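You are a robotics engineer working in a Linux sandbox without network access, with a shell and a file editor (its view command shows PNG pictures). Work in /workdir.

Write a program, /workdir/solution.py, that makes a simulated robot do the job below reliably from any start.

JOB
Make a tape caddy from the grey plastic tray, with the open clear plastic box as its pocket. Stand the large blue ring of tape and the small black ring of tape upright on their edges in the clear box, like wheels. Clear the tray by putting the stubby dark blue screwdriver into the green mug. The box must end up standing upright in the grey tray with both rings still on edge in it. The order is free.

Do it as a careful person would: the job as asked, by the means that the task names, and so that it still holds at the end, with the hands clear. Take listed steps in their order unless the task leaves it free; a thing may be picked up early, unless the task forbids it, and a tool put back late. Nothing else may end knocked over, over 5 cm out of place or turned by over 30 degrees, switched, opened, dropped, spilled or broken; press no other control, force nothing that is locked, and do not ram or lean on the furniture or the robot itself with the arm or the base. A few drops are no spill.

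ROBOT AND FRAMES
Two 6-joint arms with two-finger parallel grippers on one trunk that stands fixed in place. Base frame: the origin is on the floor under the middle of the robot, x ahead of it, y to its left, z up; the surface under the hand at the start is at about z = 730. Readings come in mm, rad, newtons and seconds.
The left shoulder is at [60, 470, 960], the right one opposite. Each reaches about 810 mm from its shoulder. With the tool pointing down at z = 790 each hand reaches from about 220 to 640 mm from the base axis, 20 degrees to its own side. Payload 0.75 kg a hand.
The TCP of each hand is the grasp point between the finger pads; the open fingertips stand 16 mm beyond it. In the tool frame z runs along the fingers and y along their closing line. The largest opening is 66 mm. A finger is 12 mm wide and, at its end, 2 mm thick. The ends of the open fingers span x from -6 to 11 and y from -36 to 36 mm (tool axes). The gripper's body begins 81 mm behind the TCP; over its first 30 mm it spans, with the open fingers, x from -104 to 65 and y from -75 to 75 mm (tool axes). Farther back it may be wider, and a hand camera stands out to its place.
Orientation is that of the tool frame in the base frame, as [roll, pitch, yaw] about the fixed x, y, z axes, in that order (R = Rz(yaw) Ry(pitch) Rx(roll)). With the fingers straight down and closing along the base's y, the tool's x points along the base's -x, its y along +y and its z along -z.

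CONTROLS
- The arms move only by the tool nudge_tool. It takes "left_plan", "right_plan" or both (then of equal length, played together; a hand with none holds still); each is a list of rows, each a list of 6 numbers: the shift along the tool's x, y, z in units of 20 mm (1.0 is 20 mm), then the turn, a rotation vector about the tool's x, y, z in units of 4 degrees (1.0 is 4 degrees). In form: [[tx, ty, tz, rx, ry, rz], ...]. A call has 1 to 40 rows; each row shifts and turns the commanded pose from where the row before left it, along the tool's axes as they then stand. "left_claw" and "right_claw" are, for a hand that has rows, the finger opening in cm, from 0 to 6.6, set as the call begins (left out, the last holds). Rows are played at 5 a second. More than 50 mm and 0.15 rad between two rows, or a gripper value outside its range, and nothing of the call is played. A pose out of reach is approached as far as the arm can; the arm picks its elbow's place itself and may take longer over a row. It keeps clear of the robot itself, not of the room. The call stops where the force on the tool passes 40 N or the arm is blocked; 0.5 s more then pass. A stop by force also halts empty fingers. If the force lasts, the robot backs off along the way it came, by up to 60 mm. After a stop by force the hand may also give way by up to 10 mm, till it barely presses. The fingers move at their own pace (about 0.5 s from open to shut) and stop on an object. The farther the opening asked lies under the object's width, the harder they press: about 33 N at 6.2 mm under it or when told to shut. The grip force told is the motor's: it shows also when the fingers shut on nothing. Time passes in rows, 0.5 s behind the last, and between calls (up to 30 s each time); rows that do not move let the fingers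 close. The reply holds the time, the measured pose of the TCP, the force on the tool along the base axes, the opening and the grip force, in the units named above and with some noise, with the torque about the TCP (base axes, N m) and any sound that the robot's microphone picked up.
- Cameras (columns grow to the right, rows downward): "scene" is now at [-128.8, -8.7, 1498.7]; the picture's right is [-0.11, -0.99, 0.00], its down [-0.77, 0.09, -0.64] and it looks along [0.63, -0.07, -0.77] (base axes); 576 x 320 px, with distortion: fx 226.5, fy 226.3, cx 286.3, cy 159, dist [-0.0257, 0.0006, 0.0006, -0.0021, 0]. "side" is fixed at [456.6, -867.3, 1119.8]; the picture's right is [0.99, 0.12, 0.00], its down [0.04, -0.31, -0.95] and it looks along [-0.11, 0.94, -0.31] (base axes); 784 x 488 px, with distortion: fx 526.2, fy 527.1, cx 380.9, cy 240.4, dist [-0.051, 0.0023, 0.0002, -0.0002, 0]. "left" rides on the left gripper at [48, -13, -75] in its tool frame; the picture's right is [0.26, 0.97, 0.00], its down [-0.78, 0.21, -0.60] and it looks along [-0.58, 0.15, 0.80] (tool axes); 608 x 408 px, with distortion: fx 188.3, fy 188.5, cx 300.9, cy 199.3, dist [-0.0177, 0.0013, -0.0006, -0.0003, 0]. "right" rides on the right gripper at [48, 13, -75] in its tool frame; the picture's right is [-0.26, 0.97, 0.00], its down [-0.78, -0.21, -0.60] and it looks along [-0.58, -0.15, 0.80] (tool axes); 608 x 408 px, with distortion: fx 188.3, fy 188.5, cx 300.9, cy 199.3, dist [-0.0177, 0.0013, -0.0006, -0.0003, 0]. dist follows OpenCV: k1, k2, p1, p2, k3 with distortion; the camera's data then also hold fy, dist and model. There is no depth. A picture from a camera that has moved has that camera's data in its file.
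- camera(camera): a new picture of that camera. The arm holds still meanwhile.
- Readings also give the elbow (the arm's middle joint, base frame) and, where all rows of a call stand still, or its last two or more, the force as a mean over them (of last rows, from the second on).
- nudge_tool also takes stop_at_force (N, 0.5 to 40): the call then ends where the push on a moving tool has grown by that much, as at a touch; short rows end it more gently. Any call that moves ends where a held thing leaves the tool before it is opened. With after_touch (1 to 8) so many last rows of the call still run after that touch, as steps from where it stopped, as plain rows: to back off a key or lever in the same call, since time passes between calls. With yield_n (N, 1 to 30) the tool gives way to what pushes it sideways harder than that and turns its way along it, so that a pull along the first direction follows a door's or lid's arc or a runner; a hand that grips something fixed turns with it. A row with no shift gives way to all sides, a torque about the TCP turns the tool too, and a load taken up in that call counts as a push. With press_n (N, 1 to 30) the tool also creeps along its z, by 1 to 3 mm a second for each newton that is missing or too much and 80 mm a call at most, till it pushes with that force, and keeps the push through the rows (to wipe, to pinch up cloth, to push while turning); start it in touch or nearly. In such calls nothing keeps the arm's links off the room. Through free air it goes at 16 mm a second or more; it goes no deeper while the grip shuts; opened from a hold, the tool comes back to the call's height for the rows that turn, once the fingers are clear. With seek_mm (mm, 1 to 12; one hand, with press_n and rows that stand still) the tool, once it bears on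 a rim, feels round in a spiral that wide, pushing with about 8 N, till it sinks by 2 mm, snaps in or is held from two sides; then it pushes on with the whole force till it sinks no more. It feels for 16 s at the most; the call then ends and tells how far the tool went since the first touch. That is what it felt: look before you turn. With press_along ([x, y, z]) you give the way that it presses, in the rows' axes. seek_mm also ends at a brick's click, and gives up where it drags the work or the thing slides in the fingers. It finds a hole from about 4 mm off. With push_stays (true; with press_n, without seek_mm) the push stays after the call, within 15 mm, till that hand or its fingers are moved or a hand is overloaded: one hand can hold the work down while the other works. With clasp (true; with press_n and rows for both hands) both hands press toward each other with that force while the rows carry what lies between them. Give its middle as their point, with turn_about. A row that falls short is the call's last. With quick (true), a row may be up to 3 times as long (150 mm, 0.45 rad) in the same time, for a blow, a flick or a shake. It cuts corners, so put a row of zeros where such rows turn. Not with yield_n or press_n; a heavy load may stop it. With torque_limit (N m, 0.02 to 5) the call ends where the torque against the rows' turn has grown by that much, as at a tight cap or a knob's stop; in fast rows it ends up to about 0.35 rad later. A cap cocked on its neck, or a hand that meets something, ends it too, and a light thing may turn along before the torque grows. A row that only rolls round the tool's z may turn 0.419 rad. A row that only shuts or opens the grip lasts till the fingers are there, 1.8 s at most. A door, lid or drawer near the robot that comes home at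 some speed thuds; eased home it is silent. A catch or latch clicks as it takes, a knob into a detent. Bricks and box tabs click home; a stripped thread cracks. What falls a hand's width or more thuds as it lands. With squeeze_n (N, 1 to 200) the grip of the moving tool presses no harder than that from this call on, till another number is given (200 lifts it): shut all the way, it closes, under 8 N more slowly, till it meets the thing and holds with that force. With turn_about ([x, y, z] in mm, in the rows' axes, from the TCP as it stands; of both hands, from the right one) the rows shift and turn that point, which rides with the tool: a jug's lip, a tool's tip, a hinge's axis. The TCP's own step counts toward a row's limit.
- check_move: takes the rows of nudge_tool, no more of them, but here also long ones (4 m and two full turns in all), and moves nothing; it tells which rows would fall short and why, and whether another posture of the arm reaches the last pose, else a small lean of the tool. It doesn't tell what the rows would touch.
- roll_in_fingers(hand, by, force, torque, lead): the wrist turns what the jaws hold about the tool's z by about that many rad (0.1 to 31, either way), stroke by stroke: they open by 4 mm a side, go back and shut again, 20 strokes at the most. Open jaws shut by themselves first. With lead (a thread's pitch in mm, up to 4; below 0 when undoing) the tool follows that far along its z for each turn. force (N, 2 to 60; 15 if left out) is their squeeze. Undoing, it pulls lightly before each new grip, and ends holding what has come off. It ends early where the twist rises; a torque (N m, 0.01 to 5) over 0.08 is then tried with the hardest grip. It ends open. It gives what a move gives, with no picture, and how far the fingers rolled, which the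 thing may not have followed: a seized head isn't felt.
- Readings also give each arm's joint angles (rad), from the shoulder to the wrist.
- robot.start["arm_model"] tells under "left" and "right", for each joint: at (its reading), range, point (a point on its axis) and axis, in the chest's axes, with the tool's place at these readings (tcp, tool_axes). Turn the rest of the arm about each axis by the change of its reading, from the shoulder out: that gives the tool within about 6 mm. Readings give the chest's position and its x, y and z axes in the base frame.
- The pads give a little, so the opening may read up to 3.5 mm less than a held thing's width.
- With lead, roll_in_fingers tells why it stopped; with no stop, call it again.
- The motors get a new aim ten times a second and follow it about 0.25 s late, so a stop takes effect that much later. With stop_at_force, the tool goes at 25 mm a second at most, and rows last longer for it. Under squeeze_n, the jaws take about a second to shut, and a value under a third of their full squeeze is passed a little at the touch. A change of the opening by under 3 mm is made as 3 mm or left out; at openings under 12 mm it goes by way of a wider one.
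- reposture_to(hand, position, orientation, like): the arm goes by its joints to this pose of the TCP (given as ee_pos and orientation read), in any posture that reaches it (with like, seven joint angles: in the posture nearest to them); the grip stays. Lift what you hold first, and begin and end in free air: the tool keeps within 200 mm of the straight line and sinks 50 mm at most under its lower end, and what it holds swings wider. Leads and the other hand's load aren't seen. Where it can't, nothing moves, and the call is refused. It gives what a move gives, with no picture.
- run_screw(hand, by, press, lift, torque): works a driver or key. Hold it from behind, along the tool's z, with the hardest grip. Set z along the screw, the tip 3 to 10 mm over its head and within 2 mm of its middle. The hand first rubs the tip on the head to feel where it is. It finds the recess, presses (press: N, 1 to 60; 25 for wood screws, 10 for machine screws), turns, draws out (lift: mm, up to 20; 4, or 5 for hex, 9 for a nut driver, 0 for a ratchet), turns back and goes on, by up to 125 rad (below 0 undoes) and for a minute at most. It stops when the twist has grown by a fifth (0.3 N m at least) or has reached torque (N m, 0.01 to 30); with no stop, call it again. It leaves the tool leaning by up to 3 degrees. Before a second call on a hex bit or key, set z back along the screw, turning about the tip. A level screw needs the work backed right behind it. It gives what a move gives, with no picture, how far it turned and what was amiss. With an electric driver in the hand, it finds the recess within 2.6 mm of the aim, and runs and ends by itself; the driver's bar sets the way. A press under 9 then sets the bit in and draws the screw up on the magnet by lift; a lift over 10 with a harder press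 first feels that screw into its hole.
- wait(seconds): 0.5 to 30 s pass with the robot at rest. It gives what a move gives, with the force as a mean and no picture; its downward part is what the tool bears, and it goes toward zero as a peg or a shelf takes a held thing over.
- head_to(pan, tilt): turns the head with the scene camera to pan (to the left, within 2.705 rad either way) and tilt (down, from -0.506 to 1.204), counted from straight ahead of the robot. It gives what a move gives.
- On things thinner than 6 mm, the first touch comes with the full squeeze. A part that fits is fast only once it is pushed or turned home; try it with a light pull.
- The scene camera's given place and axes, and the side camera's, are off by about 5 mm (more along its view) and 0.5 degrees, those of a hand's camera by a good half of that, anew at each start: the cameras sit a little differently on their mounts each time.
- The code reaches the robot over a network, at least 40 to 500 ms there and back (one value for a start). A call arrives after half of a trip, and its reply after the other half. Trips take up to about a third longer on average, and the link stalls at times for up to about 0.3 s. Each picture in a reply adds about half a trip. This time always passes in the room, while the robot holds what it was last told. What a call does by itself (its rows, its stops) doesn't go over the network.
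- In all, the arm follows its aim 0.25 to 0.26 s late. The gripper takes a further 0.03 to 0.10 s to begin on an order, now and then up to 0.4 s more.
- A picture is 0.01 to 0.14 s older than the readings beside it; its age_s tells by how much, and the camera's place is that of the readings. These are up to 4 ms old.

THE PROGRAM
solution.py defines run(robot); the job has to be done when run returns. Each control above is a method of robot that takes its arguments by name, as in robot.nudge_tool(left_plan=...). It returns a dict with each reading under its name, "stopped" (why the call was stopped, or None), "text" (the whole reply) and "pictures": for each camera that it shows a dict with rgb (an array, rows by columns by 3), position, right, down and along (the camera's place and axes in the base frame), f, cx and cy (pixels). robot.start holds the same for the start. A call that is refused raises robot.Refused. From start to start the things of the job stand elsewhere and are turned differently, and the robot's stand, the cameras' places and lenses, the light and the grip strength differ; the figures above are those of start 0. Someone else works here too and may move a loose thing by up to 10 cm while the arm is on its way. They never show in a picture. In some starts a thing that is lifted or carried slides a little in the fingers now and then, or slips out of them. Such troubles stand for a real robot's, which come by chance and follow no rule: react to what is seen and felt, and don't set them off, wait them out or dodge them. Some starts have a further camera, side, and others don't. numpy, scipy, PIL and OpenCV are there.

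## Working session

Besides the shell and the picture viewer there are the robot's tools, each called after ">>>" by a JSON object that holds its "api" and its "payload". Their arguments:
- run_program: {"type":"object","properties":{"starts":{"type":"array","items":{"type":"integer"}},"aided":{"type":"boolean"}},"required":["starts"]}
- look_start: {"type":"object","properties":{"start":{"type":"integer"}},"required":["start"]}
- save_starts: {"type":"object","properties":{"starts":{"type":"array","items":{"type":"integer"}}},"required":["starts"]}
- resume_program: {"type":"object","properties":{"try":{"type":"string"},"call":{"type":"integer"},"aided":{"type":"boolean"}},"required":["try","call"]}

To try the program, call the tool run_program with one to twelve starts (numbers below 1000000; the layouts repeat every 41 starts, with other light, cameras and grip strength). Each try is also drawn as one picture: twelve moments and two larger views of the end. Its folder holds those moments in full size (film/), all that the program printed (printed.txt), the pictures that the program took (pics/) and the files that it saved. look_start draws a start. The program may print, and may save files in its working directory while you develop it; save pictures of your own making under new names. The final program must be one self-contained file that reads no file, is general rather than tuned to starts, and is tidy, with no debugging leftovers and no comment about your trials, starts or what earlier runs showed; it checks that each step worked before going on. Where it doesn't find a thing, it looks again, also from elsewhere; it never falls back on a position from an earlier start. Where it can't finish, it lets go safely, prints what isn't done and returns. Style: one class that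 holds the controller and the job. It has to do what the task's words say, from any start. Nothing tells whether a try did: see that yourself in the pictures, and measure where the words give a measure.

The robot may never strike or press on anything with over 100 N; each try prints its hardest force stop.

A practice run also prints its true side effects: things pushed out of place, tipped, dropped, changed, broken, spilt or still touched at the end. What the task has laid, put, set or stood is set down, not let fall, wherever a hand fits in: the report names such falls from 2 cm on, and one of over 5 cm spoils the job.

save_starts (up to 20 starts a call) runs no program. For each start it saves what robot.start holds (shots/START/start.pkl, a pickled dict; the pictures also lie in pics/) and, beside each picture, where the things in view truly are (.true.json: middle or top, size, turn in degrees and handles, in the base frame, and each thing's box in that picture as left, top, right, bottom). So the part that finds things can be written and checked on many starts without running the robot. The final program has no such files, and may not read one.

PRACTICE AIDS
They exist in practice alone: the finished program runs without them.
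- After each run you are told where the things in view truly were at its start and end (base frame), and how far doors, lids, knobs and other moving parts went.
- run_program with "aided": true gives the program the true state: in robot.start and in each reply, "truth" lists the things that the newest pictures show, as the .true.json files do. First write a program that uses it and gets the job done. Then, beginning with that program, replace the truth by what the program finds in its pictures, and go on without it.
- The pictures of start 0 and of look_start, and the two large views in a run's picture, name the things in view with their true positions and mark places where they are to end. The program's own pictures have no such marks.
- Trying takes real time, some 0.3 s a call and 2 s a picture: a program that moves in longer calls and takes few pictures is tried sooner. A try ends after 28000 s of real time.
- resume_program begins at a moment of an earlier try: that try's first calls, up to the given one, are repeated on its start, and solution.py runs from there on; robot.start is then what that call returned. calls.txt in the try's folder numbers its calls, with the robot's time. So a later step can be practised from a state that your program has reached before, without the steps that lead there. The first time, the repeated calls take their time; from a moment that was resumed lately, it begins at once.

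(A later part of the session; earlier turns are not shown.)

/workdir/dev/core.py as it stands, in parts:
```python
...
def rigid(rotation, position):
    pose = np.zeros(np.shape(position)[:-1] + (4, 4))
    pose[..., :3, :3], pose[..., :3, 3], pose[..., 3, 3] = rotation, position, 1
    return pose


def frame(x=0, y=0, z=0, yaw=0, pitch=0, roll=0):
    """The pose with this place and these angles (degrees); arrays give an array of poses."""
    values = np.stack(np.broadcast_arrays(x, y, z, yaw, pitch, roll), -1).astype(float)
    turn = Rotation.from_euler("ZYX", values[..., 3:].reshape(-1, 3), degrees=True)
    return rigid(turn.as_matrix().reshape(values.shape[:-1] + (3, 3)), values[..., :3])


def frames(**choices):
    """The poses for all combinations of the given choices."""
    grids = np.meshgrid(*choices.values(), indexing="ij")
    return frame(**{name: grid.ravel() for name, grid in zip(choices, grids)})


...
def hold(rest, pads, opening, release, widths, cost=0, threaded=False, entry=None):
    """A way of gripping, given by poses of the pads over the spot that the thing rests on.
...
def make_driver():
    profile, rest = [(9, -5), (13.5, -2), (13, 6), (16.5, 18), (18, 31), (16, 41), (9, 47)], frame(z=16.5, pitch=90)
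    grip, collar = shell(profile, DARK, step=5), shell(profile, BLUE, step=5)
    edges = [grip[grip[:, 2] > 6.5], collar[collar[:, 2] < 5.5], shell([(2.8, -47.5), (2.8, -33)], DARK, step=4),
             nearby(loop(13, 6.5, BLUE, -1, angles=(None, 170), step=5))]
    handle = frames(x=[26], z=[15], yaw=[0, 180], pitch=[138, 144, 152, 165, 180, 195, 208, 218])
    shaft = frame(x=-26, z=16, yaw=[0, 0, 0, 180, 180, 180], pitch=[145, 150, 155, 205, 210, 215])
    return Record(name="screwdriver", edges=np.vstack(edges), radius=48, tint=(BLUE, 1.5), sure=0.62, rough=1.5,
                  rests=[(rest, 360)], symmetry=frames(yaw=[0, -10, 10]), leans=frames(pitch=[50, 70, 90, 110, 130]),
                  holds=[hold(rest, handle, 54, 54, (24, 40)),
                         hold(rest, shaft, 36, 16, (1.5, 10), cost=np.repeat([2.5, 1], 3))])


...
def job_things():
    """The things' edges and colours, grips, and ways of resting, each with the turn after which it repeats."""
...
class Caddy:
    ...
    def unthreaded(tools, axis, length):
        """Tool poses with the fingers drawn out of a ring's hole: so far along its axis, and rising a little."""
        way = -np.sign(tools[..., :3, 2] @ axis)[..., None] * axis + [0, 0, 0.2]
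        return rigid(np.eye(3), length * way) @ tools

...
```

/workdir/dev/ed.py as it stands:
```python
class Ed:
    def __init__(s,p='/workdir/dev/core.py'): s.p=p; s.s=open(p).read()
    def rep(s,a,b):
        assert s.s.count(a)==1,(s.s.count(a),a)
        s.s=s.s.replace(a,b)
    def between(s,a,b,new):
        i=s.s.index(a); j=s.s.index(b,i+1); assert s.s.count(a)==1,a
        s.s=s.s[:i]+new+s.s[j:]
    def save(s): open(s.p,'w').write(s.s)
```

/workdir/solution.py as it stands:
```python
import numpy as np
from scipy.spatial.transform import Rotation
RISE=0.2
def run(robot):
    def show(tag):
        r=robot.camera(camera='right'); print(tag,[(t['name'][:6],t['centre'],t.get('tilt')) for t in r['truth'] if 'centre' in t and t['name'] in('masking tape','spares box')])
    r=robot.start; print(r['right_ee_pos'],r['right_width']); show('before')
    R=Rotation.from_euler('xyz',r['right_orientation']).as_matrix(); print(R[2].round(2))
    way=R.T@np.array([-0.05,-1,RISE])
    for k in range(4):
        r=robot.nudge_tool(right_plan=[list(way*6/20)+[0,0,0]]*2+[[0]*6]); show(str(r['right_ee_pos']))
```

```bash
cd /workdir/dev; sed -n 880,1329p core.py
```

```text
        """How far each joint trails its command through weight and friction, moving this way."""
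        pitch = joints[1] + joints[2]
        elbow = 3.41 * np.sin(pitch) + 0.63 * (np.sin(pitch) * np.cos(joints[4])
                                               + np.cos(pitch) * np.sin(joints[4]) * np.cos(joints[3]))
        load = np.array([0, elbow + 5.9 * np.sin(joints[1]), elbow, 0, 0, 0])
        friction = np.array([0.13, 0, 0, 0.13, 0.25, 0.2]) + np.abs(load) * [0, 0.16, 0.13, 0, 0, 0]
        return (way * friction - load * [0, 0.2, 0.11, 0, 0, 0]) * DEGREE + np.where(way > 0, *hand.bias)

    def order(self, control, **arguments):
        try:
            self.reading = control(**arguments)
        except self.robot.Refused as refusal:
            raise Failed(f"a move was refused: {refusal}")

    def take_over(self, hand):
        """Commands the tool to where it is, so that the pose from which all rows count is known."""
        hand.command, read = self.read_pose(hand), self.reading
        self.order(self.robot.reposture_to, hand=hand.name, position=read[hand.name + "_ee_pos"],
                   orientation=read[hand.name + "_orientation"], like=read[hand.name + "_joint angles"])

    def play(self, hand, poses, opening=None):
        """Commands the tool through these poses."""
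        steps = untwist(inv(np.array([hand.command, *poses[:-1]])) @ np.array(poses))
        rows = np.c_[steps[:, 3:] / 20, steps[:, :3] / (4 * DEGREE)].tolist()
        for first in range(0, len(rows), 40):
            claw = {} if opening is None else {hand.name + "_claw": float(np.clip(opening / 10, 0, 6.6))}
            self.order(self.robot.nudge_tool, **{hand.name + "_plan": rows[first:first + 40]}, **claw)
            hand.command = poses[:first + 40][-1]
            if self.reading["stopped"]:
                hand.command = self.read_pose(hand)
                if hand.held and "left the tool" in self.reading["stopped"] and self.width(hand) < 4:
                    raise self.loss(hand)
                raise Failed(f"the {hand.name} arm stopped: {self.reading['stopped']}")

    def follow(self, hand, path, opening=None, learn=True):
        """Takes the joints along a path, commanding ahead of their lag so that they keep to it."""
        previous = self.joints(hand)
        lead, way = self.inverse(hand, hand.command) - previous, np.zeros(6)
        commands = [previous + lead]
        for joints in path:
            change = np.clip((joints - previous) / (0.06 * DEGREE), -1, 1)
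            way += (np.sign(change) - way) * np.abs(change)
            lead += (self.lag(hand, joints, np.sign(change)) - lead) * np.abs(change)
            step = untwist(inv(self.forward(hand, commands[-1])) @ self.forward(hand, joints + lead))
            pieces = int(max(norm(step[:3]) / 0.14, norm(step[3:]) / 47)) + 1
            commands += list(np.linspace(commands[-1], joints + lead, pieces + 1)[1:])
            previous = joints
        self.play(hand, self.forward(hand, np.array(commands[1:] + commands[-1:])), opening)
        if learn:
            miss = np.clip(path[-1] - self.joints(hand), -0.6 * DEGREE, 0.6 * DEGREE)
            hand.bias = np.clip(hand.bias + 0.7 * miss * [way > 0.8, way < -0.8], -1.2 * DEGREE, 1.2 * DEGREE)

    @staticmethod
    def eased(motion, speed):
        """Fractions of a motion, one for each row, that start and end gently."""
        count = int(1.5 * max(norm(motion[3:]) / speed, norm(motion[:3]) / (speed * 0.004))) + 1
        return (1 - np.cos(np.pi * np.arange(1, count + 1) / count))[:, None] / 2

    def line(self, hand, start, goal, speed):
        motion = untwist(inv(start) @ goal)
        return self.joints_for(hand, start @ twist(self.eased(motion, speed) * motion))

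    def glide(self, hand, *goals, speed=12, opening=None, within=None, learn=True):
        """Moves the tool in straight lines and, unless it is held up, corrects it to within so many mm."""
        for attempt in range(4):
            ends = [self.tool(hand), *(goals[-1:] if attempt else goals)]
            path = np.vstack([self.line(hand, a, b, speed) for a, b in zip(ends, ends[1:])])
            if np.abs(np.diff(np.vstack([self.joints(hand), path]), axis=0)).max() > 0.6:
                raise Failed(f"the {hand.name} arm cannot go straight there")
            self.follow(hand, path, opening, learn)
            miss = untwist(inv(goals[-1]) @ self.tool(hand))
            if within is None or norm(miss[3:]) > 15 or norm(miss * [40, 40, 40, 0.7, 1, 0.7]) < within:
                break
        return norm(miss[3:])

    def travel(self, hand, goal):
        """Goes to a pose by the lowest way that keeps the hand and its load clear of everything."""
        points = np.vstack([hand.body, finger_points(self.width(hand) if hand.held else 66)]
                           + ([apply(inv(hand.grip), hand.held.body[::3])] if hand.held else []))
        heights, start = self.heights(190), self.tool(hand)
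        lifts = np.array([(a, b) for a in (0, 25, 55, 90, 140, 200) for b in (0, 25, 55, 90, 140, 200)])
        ends = np.stack([frame(z=lifts[:, 0]) @ start, frame(z=lifts[:, 1]) @ goal], 1)
        joints = self.joints_for(hand, ends)
        sweeps = self.true_pose(hand, np.linspace(joints[:, 0], joints[:, 1], 30, axis=1))
        gaps = self.clearance(heights, apply(sweeps, points)).min(1)
        awkward = np.maximum(0, np.maximum(JOINT_LOW - joints, joints - JOINT_HIGH)).max(2)
        jump = np.abs(joints - [self.joints(hand), self.joints_for(hand, goal)]).max(2) > 1
        best = np.argmin(lifts.sum(1) + 25 * np.maximum(0, 18 - gaps) + 8000 * (awkward + jump).sum(1))
        speed = 24 if hand.held else 36
        (first, last), (a, b) = ends[best], joints[best]
        steps = untwist(inv(sweeps[best, :-1]) @ sweeps[best, 1:])
        length = np.r_[0, 0, norm(steps[:, :3], axis=1).sum(), 0, 0, norm(steps[:, 3:], axis=1).sum()]
        path = [self.line(hand, start, first, speed)] * int(lifts[best, 0] > 0)
        path += [a + self.eased(length, speed) * (b - a)]
        path += [self.line(hand, last, goal, speed)] * int(lifts[best, 1] > 0)
        self.follow(hand, np.vstack(path), None if hand.held else 66)

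    @staticmethod
    def home(hand):
        return frame(280, hand.shoulder[1] - 30, 1080, pitch=180)

    def parked(self, hand):
        return norm((self.tool(hand) - self.home(hand))[:3, 3]) < 80

    def park(self, *hands):
        for hand in hands:
            if not self.parked(hand):
                self.travel(hand, self.home(hand))

    def make_way(self, hand):
        self.park(self.left if hand is self.right else self.right)

    def set_fingers(self, hand, opening):
        self.play(hand, [hand.command] * 4, opening)

    # ---------------------------------------------------------------- planning

    def variants(self, thing):
        """All poses of a resting thing that differ only by its symmetry."""
        rest, period = min(thing.rests, key=lambda rest: abs(abs(rest[0][2, 2]) - abs(thing.pose[2, 2])))
        ahead = thing.pose[:3, 0 if abs(rest[2, 2]) > 0.5 else 2]
        heading = (period > 0) * np.arctan2(ahead[1], ahead[0]) / DEGREE
        level = frame(*thing.pose[:2, 3], self.support(thing, thing.pose[:3, 3]), heading) @ rest @ thing.symmetry
        return thing.pose @ inv(self.settled(thing, thing.pose)) @ level if thing.propped else level

    def pick_cost(self, hand, thing, hold, tools):
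        """What it takes to grip a thing with the tool at these poses."""
        cost = self.strain(hand, tools, hold.opening, thing) + 2 * np.abs(tools[..., 2, 1])
        for before, after, share in ((frame(), frame(z=-80), 0.3), (frame(z=30), frame(), 0.1),
                                     (frame(), hold.entry, 0.2)):
            able = np.isfinite(cost)
            cost[able] += share * self.strain(hand, before @ tools[able] @ after, hold.opening, thing)
        if thing is not self.box and self.beyond(self.box, thing.pose[:3, 3]) < 0:
            for gap, opening in ((0, hold.opening), (40, 66)):
                cost += 2 * self.rim_strain(hand, tools @ frame(z=-gap), opening, self.box)
        return cost

    @staticmethod
    def unthreaded(tools, axis, length):
        """Tool poses with the fingers drawn out of a ring's hole: so far along its axis, and rising a little."""
        way = -np.sign(tools[..., :3, 2] @ axis)[..., None] * axis + [0, 0, 0.2]
        return rigid(np.eye(3), length * way) @ tools

    def place_cost(self, hand, thing, hold, goal, tools):
        """What it takes to set a thing down, for tool poses that are listed by the goal's places."""
        cost = self.strain(hand, tools, hold.release, goal.holder or thing) + 2 * np.abs(tools[..., 2, 1])
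        able = np.isfinite(cost)
        cost[able] += 0.3 * self.strain(hand, frame(z=goal.lift) @ tools[able], hold.release, thing)
        if goal.holder:
            looks_away = np.clip(-4 * tools[able][:, 2, 0], 0, 1.6) * (goal.holder is not self.mug)
            cost[able] += looks_away + self.rim_strain(hand, tools[able], hold.release, goal.holder)
        if goal.holder is self.box and hold.threaded:
            leaving = self.unthreaded(tools[able], self.box.pose[:3, 1], 38)
            cost[able] += self.rim_strain(hand, leaving, hold.release, self.box)
        return (cost.T + goal.cost).T

    def ways_to(self, goal, hand, thing, hold, grips):
        """For each grip, the least that it takes to set the thing down at a goal."""
        poses = goal.places[:, None] @ thing.symmetry
        return np.array([self.place_cost(hand, thing, hold, goal, poses @ grip).min(initial=np.inf) for grip in grips])

    def final_goal(self, thing, hand=None):
        """The poses in which a thing may end, with the heights to stop at on the way down."""
        holder = thing.holder
        if thing is self.driver:
            leans = frames(yaw=np.arange(0, 360, 15), pitch=[170, 162, 154])[:, None]
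            places = frame(*holder.pose[:2, 3], TABLE + 31) @ leans @ frames(x=[0, -7], z=[-28, -40])
            return Record(holder=holder, places=places.reshape(-1, 4, 4), cost=np.tile([0, 1.5], 2 * len(leans)),
                          lift=110, stops=(80, 45, 10, -2))
        if thing is self.box:
            shifts = frames(x=[-13, -6, 0, 6, 13], y=[-14, 0, 14], z=[4], yaw=[-12, -5, 0, 5, 12])
            places = holder.pose @ shifts
            cost = np.sum((untwist(shifts) * [0, 0, 4, 0.04, 0.04, 0]) ** 2, 1)
            cost += (places[:, 0, 3] - places[:, 0, 3].min()) / 50
            return Record(holder=holder, places=places, cost=cost, lift=50, stops=(40, 20, 8, -2))
        other, sides = self.black if thing is self.blue else self.blue, np.array([-1, 1]) * (28 - thing.width * 0.66)
        if self.in_place(other):
            beside = (inv(holder.pose) @ other.pose)[1, 3]
            sides = [(beside - np.copysign(other.width / 2 + 29, beside)) / 2]
        places = holder.pose @ frames(y=sides, z=[4], yaw=[90]) @ thing.rests[1][0]
        wrong_side = (places[:, 1, 3] < holder.pose[1, 3]) == (thing is self.black)
        return Record(holder=holder, places=places, cost=2.0 * wrong_side, lift=80, stops=(66, 48, 28, 8, 0.5))

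    def table_goal(self, thing, hand):
        """Poses on the open table, rated by room, by the way there, and by the grip that is to follow."""
        final = self.final_goal(thing)
        last = min(self.hands, key=lambda hand: norm(hand.shoulder - thing.holder.pose[:3, 3]))
        spots, cost = self.open_spots(thing)
        reach = np.max([norm(spots[:, :2, 3] - each.shoulder[:2], axis=1) for each in (hand, last)], 0)
        cost += norm(spots[:, :2, 3] - thing.pose[:2, 3], axis=1) / 600
        keep = np.argsort(cost + np.maximum(0, reach - (490 if thing is self.box else 580)) / 40)[:36]
        rests = np.vstack([frame(yaw=np.arange(0, period or 1, 15)) @ rest for rest, period in thing.rests])
        places = (spots[keep, None] @ rests).reshape(-1, 4, 4)
        sequel = np.full(len(places), 12.0)
        for hold in thing.holds:
            onward = self.ways_to(final, last, thing, hold, hold.grips) + hold.cost
            for k in np.argsort(onward)[:min(4, np.isfinite(onward).sum())]:
                tools = places[:, None] @ thing.symmetry @ hold.grips[k]
                sequel = np.minimum(sequel, onward[k] + self.pick_cost(last, thing, hold, tools).min(1))
        return Record(holder=None, places=places, cost=np.repeat(cost[keep], len(rests)) + 0.6 * sequel,
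                      lift=30, stops=(7, -1))

    def plans(self, thing, make_goal):
        """The hands and grips that can take a thing to a goal, each with what that takes."""
        for hand in self.hands:
            goal = None
            for hold in thing.holds:
                tools = self.variants(thing)[:, None] @ hold.grips
                picks = self.pick_cost(hand, thing, hold, tools) + hold.cost + 0.5 * (hand is self.left)
                picks += 0.1 * np.abs(self.joints_for(hand, tools) - self.joints(hand)).max(-1)
                for tool in thing.tried:
                    picks += 2 * np.exp(-apart(tool, tools.reshape(-1, 4, 4)) / 40).reshape(picks.shape)
                for k in np.flatnonzero(np.isfinite(picks.min(0))):
                    goal = goal or make_goal(thing, hand)
                    cost = picks[:, k].min() + self.ways_to(goal, hand, thing, hold, hold.grips[[k]])[0]
                    if np.isfinite(cost):
                        yield Record(thing=thing, hand=hand, hold=hold, grip=hold.grips[k], cost=cost,
                                     tool=tools[np.argmin(picks[:, k]), k], make_goal=make_goal)

    def choose(self, thing):
        """The easiest way to bring a thing to its place or, failing that, to a better spot on the table.

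        If the thing has fallen where the box keeps it out of reach, the box goes to the table first.
        """
        plans = list(self.plans(thing, self.final_goal)) if self.ready_for(thing) else []
        if not any(plan.cost < 8 for plan in plans):
            plans += self.plans(thing, self.table_goal)
        if not plans and self.astray(thing) and self.in_place(self.box):
            plans += self.plans(self.box, self.table_goal)
        if not plans:
            thing.checked = False
            raise Failed(f"there is no way to move the {thing.name}")
        return min(plans, key=lambda plan: plan.cost)

    # ---------------------------------------------------------------- picking and placing

    def pick(self, plan):
        """Comes up to a thing, looking at it again from afar and from close by, and grips it."""
        thing, hand, hold, tool, seen = plan.thing, plan.hand, plan.hold, plan.tool, False
        thing.tried.append(tool)
        self.make_way(hand)
        self.travel(hand, tool @ frame(z=-95))
        for gap in (40, 0):
            thing.mark = thing.mark if thing.propped else None
            seen |= self.look(hand, thing)
            tools = self.variants(thing) @ plan.grip
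            if apart(tool, tools).min() > 25:
                raise Failed(f"the {thing.name} has moved")
            if not (thing.checked and (seen or gap)):
                thing.checked = False
                raise Failed(f"the {thing.name} is not where it was")
            tool = tools[np.argmin(apart(tool, tools))]
            if gap:
                self.glide(hand, tool @ hold.entry @ frame(z=-gap), within=2, speed=18)
        self.unsettle(thing)
        self.glide(hand, tool @ hold.entry @ frame(z=-26), opening=hold.opening, within=1.5)
        path = self.clear_of_table(hand, tool @ hold.entry, tool) if hold.entry[:3, 3].any() else [tool]
        if self.glide(hand, *path, speed=8, learn=False) > 7:
            raise self.back_off(hand, thing, f"something is in the way of the {thing.name}")
        self.set_fingers(hand, 0)
        if not hold.widths[0] <= self.width(hand) <= hold.widths[1]:
            self.set_fingers(hand, hold.opening)
            raise self.back_off(hand, thing, f"the grip missed the {thing.name}")
        hand.held, hand.hold, thing.carried, thing.mark = thing, hold, True, None
        hand.grip = plan.grip @ frame(*(untwist(inv(path[-1]) @ self.tool(hand))[3:] * [1, 0, 1]))

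    def clear_of_table(self, hand, start, end):
        """Goes down to the start of a low slide, and gives the slide, raised if the fingertips met the table."""
        self.glide(hand, start, speed=8, learn=False)
        held_up = (self.tool(hand) - start)[2, 3]
        if held_up < 2:
            return [start, end]
        slide = frame(z=min(held_up + 2, 10)) @ np.array([start, end])
        self.glide(hand, slide[0] @ frame(z=-26), within=1.5)
        return slide

    def back_off(self, hand, thing, reason):
        """Draws the hand back from a grip that went wrong, and gives that as a failure."""
        thing.bumps += 1
        self.glide(hand, self.tool(hand) @ frame(z=-50))
        return Failed(reason)

    def hover(self, hand, make_goal):
        """Carries the held thing over its place, makes sure of that place, and aims again from there."""
        thing, tool, arrived = hand.held, None, False
        for attempt in range(7):
            goal = make_goal(thing, hand)
            tools = goal.places[:, None] @ thing.symmetry @ hand.grip
            cost, tools = self.place_cost(hand, thing, hand.hold, goal, tools).ravel(), tools.reshape(-1, 4, 4)
            if not np.isfinite(cost).any():
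                break
            tool, earlier = tools[np.argmin(cost + (apart(tool, tools) / 30 if attempt else 0))], tool
            if arrived and apart(tool, earlier) < 15:
                return goal, tool
            self.make_way(hand)
            self.travel(hand, frame(z=goal.lift) @ tool)
            holders = [goal.holder] if goal.holder else []
            for holder in holders:
                holder.checked &= attempt > 0
            self.look(hand, *holders)
            arrived = all(holder.checked for holder in holders)
            if not self.verify(*holders):
                break
        raise Failed(f"there is no way to set the {thing.name} down")

    def place(self, hand, make_goal):
        """Lifts the held thing, lowers it at its place until it rests, and lets go."""
        gripped_spot = hand.grip @ frame(*PAD)
        self.glide(hand, frame(z=35) @ self.tool(hand))
        self.look(hand)
        if (inv(hand.grip) @ gripped_spot)[2, 3] > PAD[2] + 17:
            print(f"the {hand.held.name} has slid to the fingertips")
            return self.lower(hand)
        goal, tool = self.hover(hand, make_goal)
        for height in goal.stops[:-1]:
            if self.glide(hand, frame(z=height) @ tool, within=3.5, speed=10) > 7:
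                hand.held.bumps += 1
                if not goal.holder:
                    return self.lower(hand)
                raise Failed(f"something is in the way of the {hand.held.name}")
        self.glide(hand, frame(z=goal.stops[-1]) @ tool, speed=4, learn=False)
        self.let_go(hand)

    def let_go(self, hand):
        thing, hold = self.unload(hand), hand.hold
        for opening in (min(self.width(hand) + 6, hold.release), hold.release):
            self.set_fingers(hand, opening)
        tool = self.tool(hand)
        away = self.unthreaded(tool, thing.pose[:3, 2], 55) if hold.threaded else frame(z=55) @ tool
        self.glide(hand, away, speed=10)
        self.glide(hand, frame(z=20) @ away @ frame(z=-30), speed=25, opening=66)
        self.look(hand, thing)

    def unload(self, hand):
        """Notes that the held thing now rests below the hand."""
        thing = hand.held
        thing.pose = self.settled(thing, self.tool(hand) @ inv(hand.grip))
        hand.held, thing.carried, thing.propped = None, False, False
        self.unsettle(thing)
        return thing

    def loss(self, hand):
        """Notes that the held thing has fallen, and gives that as a failure."""
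        hand.held.unplanned = True
        return Failed(f"the {self.unload(hand).name} slipped out of the fingers")

    def unsettle(self, thing):
        """Notes that a thing and all near it may have been moved."""
        for other in self.things:
            if other.pose is not None and other is not self.tray and norm((other.pose - thing.pose)[:2, 3]) < 90:
                other.checked = False

    def transfer(self, plan):
        """Moves a thing once; if it cannot be set down as planned, it goes back on the table."""
        self.pick(plan)
        for make_goal in [plan.make_goal] * 2 + [self.table_goal] * 3:
            try:
                return self.place(plan.hand, make_goal)
            except Failed as failure:
                if not plan.hand.held:
                    raise
                print(failure)
        self.lower(plan.hand)

    def lower(self, hand):
        """Brings the held thing straight down until it rests on whatever is there, and lets go."""
        hand.held.unplanned = True
        while apply(self.tool(hand) @ inv(hand.grip), hand.held.body)[:, 2].min() > TABLE + 3:
            if self.glide(hand, frame(z=-6) @ self.tool(hand), speed=4, learn=False) > 3.5:
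                break
        self.let_go(hand)

    # ---------------------------------------------------------------- the job

    def in_place(self, thing):
        """Whether a thing is in its holder and stands as it should; a box that got there by mishap does not count."""
        if thing.pose is None or thing.carried or thing.propped:
            return False
        if thing is self.box:
            foot = apply(thing.pose, thing.body[thing.body[:, 2] < 10])
            return self.beyond(self.tray, foot).max() < 3 and not thing.unplanned
        standing = thing is self.driver or abs(thing.pose[2, 2]) < 0.3
        return standing and self.beyond(thing.holder, thing.pose[:3, 3]) < 0

    def astray(self, thing):
        """Whether a thing lies in the tray or the box, but not as it is to end."""
        return (thing is not self.box and thing.pose is not None and not self.in_place(thing)
                and min(self.beyond(holder, thing.pose[:3, 3]) for holder in (self.tray, self.box)) < 0)

    def ready_for(self, thing):
        """Whether the steps that must come before this thing's have been done."""
        tidy = not any(self.astray(other) for other in (self.driver, self.black, self.blue) if other is not thing)
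        return thing is self.driver or (tidy and (thing is self.box or self.in_place(self.box)))

    def recover(self):
        """Frees the hands after a step that failed."""
        for hand in self.hands:
            if hand.held:
                self.lower(hand)
            elif self.tool(hand)[2, 3] < TABLE + 130:
                self.glide(hand, frame(z=60) @ self.tool(hand))

    def attempt(self, action, *arguments):
        """Begins an action with free hands, and gives its result, or None if it fails."""
        try:
            self.recover()
            return action(*arguments)
        except Failed as failure:
            print(failure)
            return None

    def step(self, thing):
        """Moves a thing on toward its place, and tells whether there was any need and way to."""
        if not self.verify(thing):
            return False
        if thing is self.box and self.beyond(self.tray, thing.pose[:3, 3]) < 0:
            self.tray.checked &= self.in_place(thing)
        if not (thing.propped or self.verify(thing.holder)) or self.in_place(thing):
            return False
        if thing.bumps > 5 or not (self.ready_for(thing) or self.astray(thing)):
            return False
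        thing.unplanned = False
        self.map_table()
        self.transfer(self.choose(thing))
        return True

    def advance(self, thing):
        """Takes a few steps with a thing, and tells whether there was any to take."""
        steps = 0
        while steps < 4 and self.attempt(self.step, thing) is not False:
            steps += 1
        return steps > 0

    def work(self):
        order, idle_rounds = [self.driver, self.box, self.black, self.blue], 0
        for _ in range(7):
            if idle_rounds < 2:
                idle_rounds += not any([self.advance(thing) for thing in order])
        for thing in order:
            if not (thing.checked and self.in_place(thing)):
                print(f"not done: the {thing.name} is not seen to stand in the {thing.holder.name}")
        self.attempt(self.park, *self.hands)

    def run(self):
        self.survey()
        self.work()


def run(robot):
    Caddy(robot).run()
```

```bash
cd /workdir/dev; cat > e1.py <<'EOF'
from ed import Ed
e=Ed('core.py')
e.rep("shaft = frame(x=-26, z=16, yaw=[0, 0, 0, 180, 180, 180], pitch=[145, 150, 155, 205, 210, 215])","shaft = frame(x=-26, z=16, yaw=180, pitch=[205, 210, 215])")
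e.rep("""holds=[hold(rest, handle, 54, 54, (24, 40)),
                         hold(rest, shaft, 36, 16, (1.5, 10), cost=np.repeat([2.5, 1], 3))])""","""holds=[hold(rest, handle, 54, 54, (24, 40)), hold(rest, shaft, 36, 16, (1.5, 10), cost=1)])""")
e.rep('''        """Tool poses with the fingers drawn out of a ring's hole: so far along its axis, and rising a little."""
        way = -np.sign(tools[..., :3, 2] @ axis)[..., None] * axis + [0, 0, 0.2]
        return rigid(np.eye(3), length * way) @ tools
''','''        """Tool poses with the fingers drawn so far out of a ring's hole, rising a little along the ring's wall."""
        closing, ahead = tools[..., :3, 1], tools[..., :3, 2]
        way = -np.sign(ahead @ axis)[..., None] * axis + 0.25 * ([0, 0, 1] - closing[..., 2:] * closing)
        return rigid(np.eye(3), length * way) @ tools
''')
e.save()
EOF
python3 e1.py && python3 -m py_compile core.py && awk 'length>120' core.py | wc -l && python3 -c "
import core, numpy as np
t=core.job_things()
print([ (h.grips.shape, h.cost) for h in t[4].holds])
T=core.frames(yaw=[0,90],pitch=[180,150],roll=[0,60])
print((core.Caddy.unthreaded(T,np.array([0,1.,0]),55)-T)[:,:3,3].round(1))
print((core.Caddy.unthreaded(T[3],np.array([0,1.,0]),55)-T[3])[:3,3].round(1))
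" && cp core.py /workdir/solution.py && cp core.py bak/core_056.py && echo OK
```

```text
0
[((16, 4, 4), 0), ((3, 4, 4), 1)]
[[  0.    0.   13.8]
 [  0.   61.    3.4]
 [  0.    0.   13.8]
 [  4.5  60.2   6. ]
 [  0.  -55.   13.8]
 [ -6.    0.    3.4]
 [  0.  -55.   13.8]
 [ -5.2 -50.5   6. ]]
[ 4.5 60.2  6. ]
OK
```

>>> {"api": "run_program", "payload": {"starts": [336,337,338,339,340,341,342,343,344,345,346,347]}}

```text
start 336: the program ran to its end; ended at 466 s after 194 calls; force stops 0; side effects: none; picture: runs/056_start336/film.png
truly, at the start (base frame, mm): masking tape middle [335.0, -43.0, 742.0], turned -95.0 degrees; spares box top [364.0, -228.0, 734.0], turned 170.0 degrees; insulating tape middle [499.0, -351.0, 739.0], turned 123.0 degrees; stubby screwdriver middle [660.0, -200.0, 750.0], turned 180.0 degrees; mug middle [533.0, 225.0, 777.0], turned -56.0 degrees; spares box middle [364.0, -228.0, 760.0], turned 170.0 degrees; ball tray top [660.0, -200.0, 734.0], turned -90.0 degrees; sponge middle [595.0, 80.0, 746.0]
truly, at the end (base frame, mm): masking tape middle [655.0, -212.0, 792.0], turned 0.0 degrees; spares box top [656.0, -198.0, 738.0], turned 0.0 degrees; insulating tape middle [621.0, -185.0, 769.0], turned -179.0 degrees; stubby screwdriver middle [525.0, 246.0, 783.0], turned 67.0 degrees; mug middle [533.0, 225.0, 777.0], turned -56.0 degrees; spares box middle [656.0, -198.0, 764.0], turned 0.0 degrees; ball tray top [660.0, -201.0, 734.0], turned -90.0 degrees; lid middle [400.0, -500.0, 748.0], turned 180.0 degrees
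truly, parts that move: top pedestal drawer slides from 0 (shut) to 455 (open) mm: 0 at the start, 0 to 0 on the way, 0 at the end; space bar slides from 0 (shut) to 1 (open) mm: -0 at the start, -0 to -0 on the way, -0 at the end

start 337: the program ran to its end; ended at 423 s after 181 calls; force stops 0; side effects: none; picture: runs/056_start337/film.png
truly, at the start (base frame, mm): masking tape middle [354.0, -35.0, 742.0], turned 68.0 degrees; spares box top [384.0, -266.0, 734.0], turned 102.0 degrees; insulating tape middle [503.0, -284.0, 739.0], turned 160.0 degrees; stubby screwdriver middle [660.0, -150.0, 750.0], turned -180.0 degrees; mug middle [595.0, 311.0, 777.0], turned 69.0 degrees; spares box middle [384.0, -266.0, 760.0], turned 102.0 degrees; ball tray top [660.0, -150.0, 734.0], turned -90.0 degrees; lid middle [400.0, -450.0, 748.0], turned -180.0 degrees; sponge middle [595.0, 130.0, 746.0]
truly, at the end (base frame, mm): masking tape middle [655.0, -156.0, 792.0], turned 178.0 degrees; spares box top [648.0, -141.0, 738.0], turned -4.0 degrees; insulating tape middle [652.0, -128.0, 768.0], turned -180.0 degrees; stubby screwdriver middle [590.0, 302.0, 783.0], turned 68.0 degrees; mug middle [595.0, 311.0, 777.0], turned 69.0 degrees; spares box middle [648.0, -141.0, 764.0], turned -4.0 degrees; ball tray top [662.0, -149.0, 734.0], turned -90.0 degrees; lid middle [400.0, -450.0, 748.0], turned -180.0 degrees
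truly, parts that move: top pedestal drawer slides from 0 (shut) to 455 (open) mm: 0 at the start, 0 to 0 on the way, 0 at the end

start 338: the program ran to its end; ended at 526 s after 192 calls; force stops 0; side effects: none; picture: runs/056_start338/film.png
truly, at the start (base frame, mm): masking tape middle [416.0, 27.0, 742.0], turned 2.0 degrees; spares box top [367.0, -190.0, 734.0], turned 10.0 degrees; insulating tape middle [453.0, -355.0, 739.0], turned 159.0 degrees; stubby screwdriver middle [660.0, -200.0, 750.0], turned 180.0 degrees; mug middle [523.0, 306.0, 777.0], turned -155.0 degrees; spares box middle [367.0, -190.0, 760.0], turned 10.0 degrees; ball tray top [660.0, -200.0, 734.0], turned -90.0 degrees; sponge middle [595.0, 80.0, 746.0]; lid middle [400.0, -500.0, 748.0], turned 180.0 degrees; ball tube cap middle [710.0, 20.0, 868.0], turned 180.0 degrees; usb stick middle [636.0, -375.0, 734.0], turned -110.0 degrees; ball tube middle [710.0, 20.0, 797.0], turned 180.0 degrees; ball tray middle [660.0, -200.0, 746.0], turned -90.0 degrees
truly, at the end (base frame, mm): masking tape middle [656.0, -210.0, 792.0], turned -4.0 degrees; spares box top [657.0, -199.0, 738.0], turned 177.0 degrees; insulating tape middle [623.0, -184.0, 768.0], turned 178.0 degrees; stubby screwdriver middle [543.0, 321.0, 784.0], turned 71.0 degrees; mug middle [523.0, 306.0, 777.0], turned -155.0 degrees; spares box middle [657.0, -199.0, 764.0], turned 177.0 degrees; ball tray top [660.0, -200.0, 734.0], turned -90.0 degrees; lid middle [400.0, -500.0, 748.0], turned 180.0 degrees
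truly, parts that move: top pedestal drawer slides from 0 (shut) to 455 (open) mm: 0 at the start, 0 to 0 on the way, 0 at the end
the black ring has moved
the blue ring slipped out of the fingers

start 339: the program ran to its end; ended at 464 s after 185 calls; force stops 0; side effects: none; picture: runs/056_start339/film.png
truly, at the start (base frame, mm): masking tape middle [412.0, -15.0, 742.0], turned 71.0 degrees; spares box top [345.0, -277.0, 734.0], turned 159.0 degrees; insulating tape middle [450.0, -408.0, 739.0], turned -9.0 degrees; stubby screwdriver middle [660.0, -250.0, 750.0], turned -180.0 degrees; mug middle [640.0, 204.0, 777.0], turned -147.0 degrees; spares box middle [345.0, -277.0, 760.0], turned 159.0 degrees; ball tray top [660.0, -250.0, 734.0], turned -90.0 degrees; sponge middle [595.0, 30.0, 746.0]; lid middle [400.0, -550.0, 748.0], turned -180.0 degrees
truly, at the end (base frame, mm): masking tape middle [670.0, -259.0, 792.0], turned 178.0 degrees; spares box top [659.0, -245.0, 738.0], turned -4.0 degrees; insulating tape middle [695.0, -234.0, 769.0], turned -5.0 degrees; stubby screwdriver middle [647.0, 208.0, 784.0], turned -155.0 degrees; mug middle [640.0, 204.0, 777.0], turned -147.0 degrees; spares box middle [659.0, -245.0, 764.0], turned -4.0 degrees; ball tray top [660.0, -250.0, 734.0], turned -90.0 degrees; lid middle [400.0, -550.0, 748.0], turned -180.0 degrees
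truly, parts that move: top pedestal drawer slides from 0 (shut) to 455 (open) mm: 0 at the start, 0 to 0 on the way, 0 at the end
the black ring has moved

start 340: the program ran to its end; ended at 395 s after 171 calls; force stops 0; side effects: none; picture: runs/056_start340/film.png
truly, at the start (base frame, mm): masking tape middle [402.0, -13.0, 742.0], turned -47.0 degrees; spares box top [373.0, -283.0, 734.0], turned -140.0 degrees; insulating tape middle [514.0, -433.0, 739.0], turned -112.0 degrees; stubby screwdriver middle [660.0, -250.0, 750.0], turned 180.0 degrees; mug middle [630.0, 214.0, 777.0], turned -16.0 degrees; spares box middle [373.0, -283.0, 760.0], turned -140.0 degrees; ball tray top [660.0, -250.0, 734.0], turned -90.0 degrees; sponge middle [595.0, 30.0, 746.0]; ball tube cap middle [710.0, -30.0, 868.0], turned 180.0 degrees; ball tube middle [710.0, -30.0, 797.0], turned 180.0 degrees
truly, at the end (base frame, mm): masking tape middle [670.0, -261.0, 792.0], turned 176.0 degrees; spares box top [657.0, -248.0, 738.0], turned -7.0 degrees; insulating tape middle [625.0, -229.0, 769.0], turned -5.0 degrees; stubby screwdriver middle [619.0, 222.0, 783.0], turned 37.0 degrees; mug middle [630.0, 214.0, 777.0], turned -16.0 degrees; spares box middle [657.0, -248.0, 764.0], turned -7.0 degrees; ball tray top [664.0, -249.0, 734.0], turned -90.0 degrees; lid middle [400.0, -550.0, 748.0], turned 180.0 degrees
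truly, parts that move: top pedestal drawer slides from 0 (shut) to 455 (open) mm: 0 at the start, 0 to 0 on the way, 0 at the end

start 341: the program ran to its end; ended at 450 s after 184 calls; force stops 0; side effects: none; picture: runs/056_start341/film.png
truly, at the start (base frame, mm): masking tape middle [465.0, -38.0, 742.0], turned -87.0 degrees; spares box top [345.0, -190.0, 734.0], turned -180.0 degrees; insulating tape middle [539.0, -281.0, 739.0], turned -107.0 degrees; stubby screwdriver middle [660.0, -150.0, 750.0], turned 180.0 degrees; mug middle [518.0, 309.0, 777.0], turned 170.0 degrees; spares box middle [345.0, -190.0, 760.0], turned -180.0 degrees; ball tray top [660.0, -150.0, 734.0], turned -90.0 degrees; lid middle [400.0, -450.0, 748.0], turned 180.0 degrees; usb stick middle [636.0, -325.0, 734.0], turned -110.0 degrees; ball tray middle [660.0, -150.0, 746.0], turned -90.0 degrees; sponge middle [595.0, 130.0, 746.0]
truly, at the end (base frame, mm): masking tape middle [653.0, -157.0, 792.0], turned 177.0 degrees; spares box top [650.0, -140.0, 738.0], turned -7.0 degrees; insulating tape middle [653.0, -129.0, 769.0], turned 0.0 degrees; stubby screwdriver middle [606.0, 237.0, 784.0], turned -75.0 degrees; mug middle [589.0, 248.0, 777.0], turned 173.0 degrees; spares box middle [650.0, -140.0, 764.0], turned -7.0 degrees; ball tray top [660.0, -152.0, 734.0], turned -90.0 degrees; lid middle [400.0, -450.0, 748.0], turned 180.0 degrees
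truly, parts that move: top pedestal drawer slides from 0 (shut) to 455 (open) mm: 0 at the start, 0 to 0 on the way, 0 at the end

start 342: the program ran to its end; ended at 517 s after 206 calls; force stops 0; side effects: none; picture: runs/056_start342/film.png
truly, at the start (base frame, mm): masking tape middle [361.0, 87.0, 742.0], turned 153.0 degrees; spares box top [364.0, -288.0, 734.0], turned -136.0 degrees; insulating tape middle [500.0, -436.0, 739.0], turned 80.0 degrees; stubby screwdriver middle [610.0, -200.0, 750.0], turned 180.0 degrees; mug middle [564.0, 228.0, 777.0], turned -41.0 degrees; spares box middle [364.0, -288.0, 760.0], turned -136.0 degrees; ball tray top [610.0, -200.0, 734.0], turned -90.0 degrees; lid middle [350.0, -500.0, 748.0], turned 180.0 degrees; sponge middle [545.0, 80.0, 746.0]; usb stick middle [586.0, -375.0, 734.0], turned -110.0 degrees; ball tube cap middle [660.0, 20.0, 868.0], turned 180.0 degrees; ball tray middle [610.0, -200.0, 746.0], turned -90.0 degrees; ball tube middle [660.0, 20.0, 797.0], turned 180.0 degrees
truly, at the end (base frame, mm): masking tape middle [616.0, -214.0, 792.0], turned -6.0 degrees; spares box top [607.0, -200.0, 738.0], turned -5.0 degrees; insulating tape middle [641.0, -187.0, 769.0], turned -4.0 degrees; stubby screwdriver middle [555.0, 232.0, 784.0], turned -65.0 degrees; mug middle [564.0, 228.0, 777.0], turned -41.0 degrees; spares box middle [607.0, -200.0, 764.0], turned -5.0 degrees; ball tray top [609.0, -200.0, 734.0], turned -90.0 degrees; lid middle [350.0, -500.0, 748.0], turned 180.0 degrees
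truly, parts that move: space bar slides from 0 (shut) to 1 (open) mm: -0 at the start, -0 to -0 on the way, -0 at the end; laptop lid turns from 0 (shut) to 135 (open) degrees: 122.3 at the start, 122.3 to 122.3 on the way, 122.3 at the end

start 343: the program ran to its end; ended at 492 s after 175 calls; force stops 0; side effects: none; picture: runs/056_start343/film.png
truly, at the start (base frame, mm): masking tape middle [389.0, -124.0, 742.0], turned 33.0 degrees; spares box top [381.0, -318.0, 734.0], turned 168.0 degrees; insulating tape middle [541.0, -381.0, 739.0], turned -61.0 degrees; stubby screwdriver middle [660.0, -200.0, 750.0], turned 180.0 degrees; mug middle [615.0, 258.0, 777.0], turned 16.0 degrees; spares box middle [381.0, -318.0, 760.0], turned 168.0 degrees; ball tray top [660.0, -200.0, 734.0], turned -90.0 degrees; lid middle [400.0, -500.0, 748.0], turned 180.0 degrees; sponge middle [595.0, 80.0, 746.0]
truly, at the end (base frame, mm): masking tape middle [655.0, -202.0, 794.0], turned 173.0 degrees; spares box top [660.0, -191.0, 738.0], turned -10.0 degrees; insulating tape middle [658.0, -177.0, 768.0], turned -5.0 degrees; stubby screwdriver middle [604.0, 256.0, 784.0], turned 29.0 degrees; mug middle [615.0, 258.0, 777.0], turned 16.0 degrees; spares box middle [660.0, -191.0, 764.0], turned -10.0 degrees; ball tray top [660.0, -199.0, 734.0], turned -90.0 degrees; lid middle [400.0, -500.0, 748.0], turned 180.0 degrees
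truly, parts that move: top pedestal drawer slides from 0 (shut) to 455 (open) mm: 0 at the start, 0 to 0 on the way, 0 at the end; middle pedestal drawer slides from 0 (shut) to 455 (open) mm: 0 at the start, 0 to 0 on the way, 0 at the end

start 344: the program ran to its end; ended at 476 s after 174 calls; force stops 0; side effects: none; picture: runs/056_start344/film.png
truly, at the start (base frame, mm): masking tape middle [320.0, 23.0, 742.0], turned 147.0 degrees; spares box top [352.0, -219.0, 734.0], turned -171.0 degrees; insulating tape middle [392.0, -373.0, 739.0], turned 40.0 degrees; stubby screwdriver middle [610.0, -200.0, 750.0], turned -180.0 degrees; mug middle [432.0, 294.0, 777.0], turned 120.0 degrees; spares box middle [352.0, -219.0, 760.0], turned -171.0 degrees; ball tray top [610.0, -200.0, 734.0], turned -90.0 degrees; sponge middle [545.0, 80.0, 746.0]; ball tube cap middle [660.0, 20.0, 868.0], turned -180.0 degrees; ball tube middle [660.0, 20.0, 797.0], turned -180.0 degrees; lid middle [350.0, -500.0, 748.0], turned -180.0 degrees
truly, at the end (base frame, mm): masking tape middle [615.0, -208.0, 792.0], turned -2.0 degrees; spares box top [610.0, -195.0, 738.0], turned -5.0 degrees; insulating tape middle [611.0, -180.0, 769.0], turned -2.0 degrees; stubby screwdriver middle [439.0, 285.0, 783.0], turned 101.0 degrees; mug middle [432.0, 294.0, 777.0], turned 120.0 degrees; spares box middle [610.0, -195.0, 764.0], turned -5.0 degrees; ball tray top [610.0, -199.0, 734.0], turned -90.0 degrees; lid middle [350.0, -500.0, 748.0], turned -180.0 degrees

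start 345: the program ran to its end; ended at 501 s after 192 calls; force stops 0; side effects: none; picture: runs/056_start345/film.png
truly, at the start (base frame, mm): masking tape middle [468.0, -3.0, 742.0], turned 21.0 degrees; spares box top [402.0, -269.0, 734.0], turned -60.0 degrees; insulating tape middle [527.0, -433.0, 739.0], turned -80.0 degrees; stubby screwdriver middle [660.0, -250.0, 750.0], turned 180.0 degrees; mug middle [589.0, 216.0, 777.0], turned -90.0 degrees; spares box middle [402.0, -269.0, 760.0], turned -60.0 degrees; ball tray top [660.0, -250.0, 734.0], turned -90.0 degrees; sponge middle [595.0, 30.0, 746.0]; ball tube cap middle [710.0, -30.0, 868.0], turned 180.0 degrees; lid middle [400.0, -550.0, 748.0], turned 180.0 degrees; ball tube middle [710.0, -30.0, 797.0], turned 180.0 degrees
truly, at the end (base frame, mm): masking tape middle [663.0, -260.0, 792.0], turned 177.0 degrees; spares box top [660.0, -247.0, 738.0], turned 178.0 degrees; insulating tape middle [678.0, -233.0, 769.0], turned 177.0 degrees; stubby screwdriver middle [601.0, 237.0, 785.0], turned 26.0 degrees; mug middle [589.0, 216.0, 777.0], turned -90.0 degrees; spares box middle [660.0, -247.0, 764.0], turned 178.0 degrees; ball tray top [661.0, -248.0, 734.0], turned -90.0 degrees; lid middle [400.0, -550.0, 748.0], turned 180.0 degrees
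truly, parts that move: top pedestal drawer slides from 0 (shut) to 455 (open) mm: 0 at the start, 0 to 0 on the way, 0 at the end; middle pedestal drawer slides from 0 (shut) to 455 (open) mm: 0 at the start, 0 to 0 on the way, 0 at the end
the blue ring slipped out of the fingers
the blue ring has moved

start 346: the program ran to its end; ended at 423 s after 177 calls; force stops 0; side effects: none; picture: runs/056_start346/film.png
truly, at the start (base frame, mm): masking tape middle [298.0, -101.0, 742.0], turned -109.0 degrees; spares box top [367.0, -290.0, 734.0], turned -127.0 degrees; insulating tape middle [500.0, -370.0, 739.0], turned 180.0 degrees; stubby screwdriver middle [610.0, -200.0, 750.0], turned 180.0 degrees; mug middle [589.0, 254.0, 777.0], turned -120.0 degrees; spares box middle [367.0, -290.0, 760.0], turned -127.0 degrees; ball tray top [610.0, -200.0, 734.0], turned -90.0 degrees; lid middle [350.0, -500.0, 748.0], turned 180.0 degrees; sponge middle [545.0, 80.0, 746.0]; ball tube cap middle [660.0, 20.0, 868.0], turned 180.0 degrees; usb stick middle [586.0, -375.0, 734.0], turned -110.0 degrees; ball tube middle [660.0, 20.0, 797.0], turned 180.0 degrees
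truly, at the end (base frame, mm): masking tape middle [616.0, -215.0, 794.0], turned 2.0 degrees; spares box top [605.0, -202.0, 738.0], turned 2.0 degrees; insulating tape middle [617.0, -187.0, 769.0], turned -177.0 degrees; stubby screwdriver middle [605.0, 278.0, 784.0], turned 44.0 degrees; mug middle [589.0, 254.0, 777.0], turned -120.0 degrees; spares box middle [605.0, -202.0, 764.0], turned 2.0 degrees; ball tray top [610.0, -199.0, 734.0], turned -90.0 degrees; lid middle [350.0, -500.0, 748.0], turned 180.0 degrees
the blue ring has moved

start 347: the program ran to its end; ended at 519 s after 214 calls; force stops 0; side effects: none; picture: runs/056_start347/film.png
truly, at the start (base frame, mm): masking tape middle [286.0, -78.0, 742.0], turned 87.0 degrees; spares box top [323.0, -343.0, 734.0], turned -180.0 degrees; insulating tape middle [451.0, -368.0, 739.0], turned 2.0 degrees; stubby screwdriver middle [610.0, -200.0, 750.0], turned -180.0 degrees; mug middle [543.0, 229.0, 777.0], turned 53.0 degrees; spares box middle [323.0, -343.0, 760.0], turned -180.0 degrees; ball tray top [610.0, -200.0, 734.0], turned -90.0 degrees; lid middle [350.0, -500.0, 748.0], turned -180.0 degrees; sponge middle [545.0, 80.0, 746.0]; ball tube cap middle [660.0, 20.0, 868.0], turned -180.0 degrees; ball tube middle [660.0, 20.0, 797.0], turned -180.0 degrees; usb stick middle [586.0, -375.0, 734.0], turned -110.0 degrees
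truly, at the end (base frame, mm): masking tape middle [615.0, -209.0, 794.0], turned 178.0 degrees; spares box top [608.0, -198.0, 738.0], turned -2.0 degrees; insulating tape middle [614.0, -182.0, 769.0], turned -1.0 degrees; stubby screwdriver middle [542.0, 217.0, 784.0], turned 16.0 degrees; mug middle [543.0, 229.0, 777.0], turned 53.0 degrees; spares box middle [608.0, -198.0, 764.0], turned -2.0 degrees; ball tray top [610.0, -201.0, 734.0], turned -90.0 degrees; lid middle [350.0, -500.0, 748.0], turned -180.0 degrees
the blue ring slipped out of the fingers
the blue ring slipped out of the fingers
```

```bash
cd /workdir/dev; cat mont.py; python3 mont.py 056
```

```text
import sys,glob,cv2,numpy as np
ims=[]
for d in sorted(glob.glob('/workdir/runs/%s_start*'%sys.argv[1])):
    fs=sorted(glob.glob(d+'/film/*.png'))
    big=cv2.imread(d+'/film.png')
    last=sorted(glob.glob(d+'/pics/*_right.png')+glob.glob(d+'/pics/*_left.png'))[-1]
    im=cv2.resize(cv2.imread(last),(456,306),interpolation=cv2.INTER_AREA); cv2.putText(im,d.split('start')[1],(5,296),0,.8,(0,255,255),2); ims.append(im)
while len(ims)%4: ims.append(ims[0]*0)
cv2.imwrite('m.png',np.vstack([np.hstack(ims[i:i+4]) for i in range(0,len(ims),4)]))
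```

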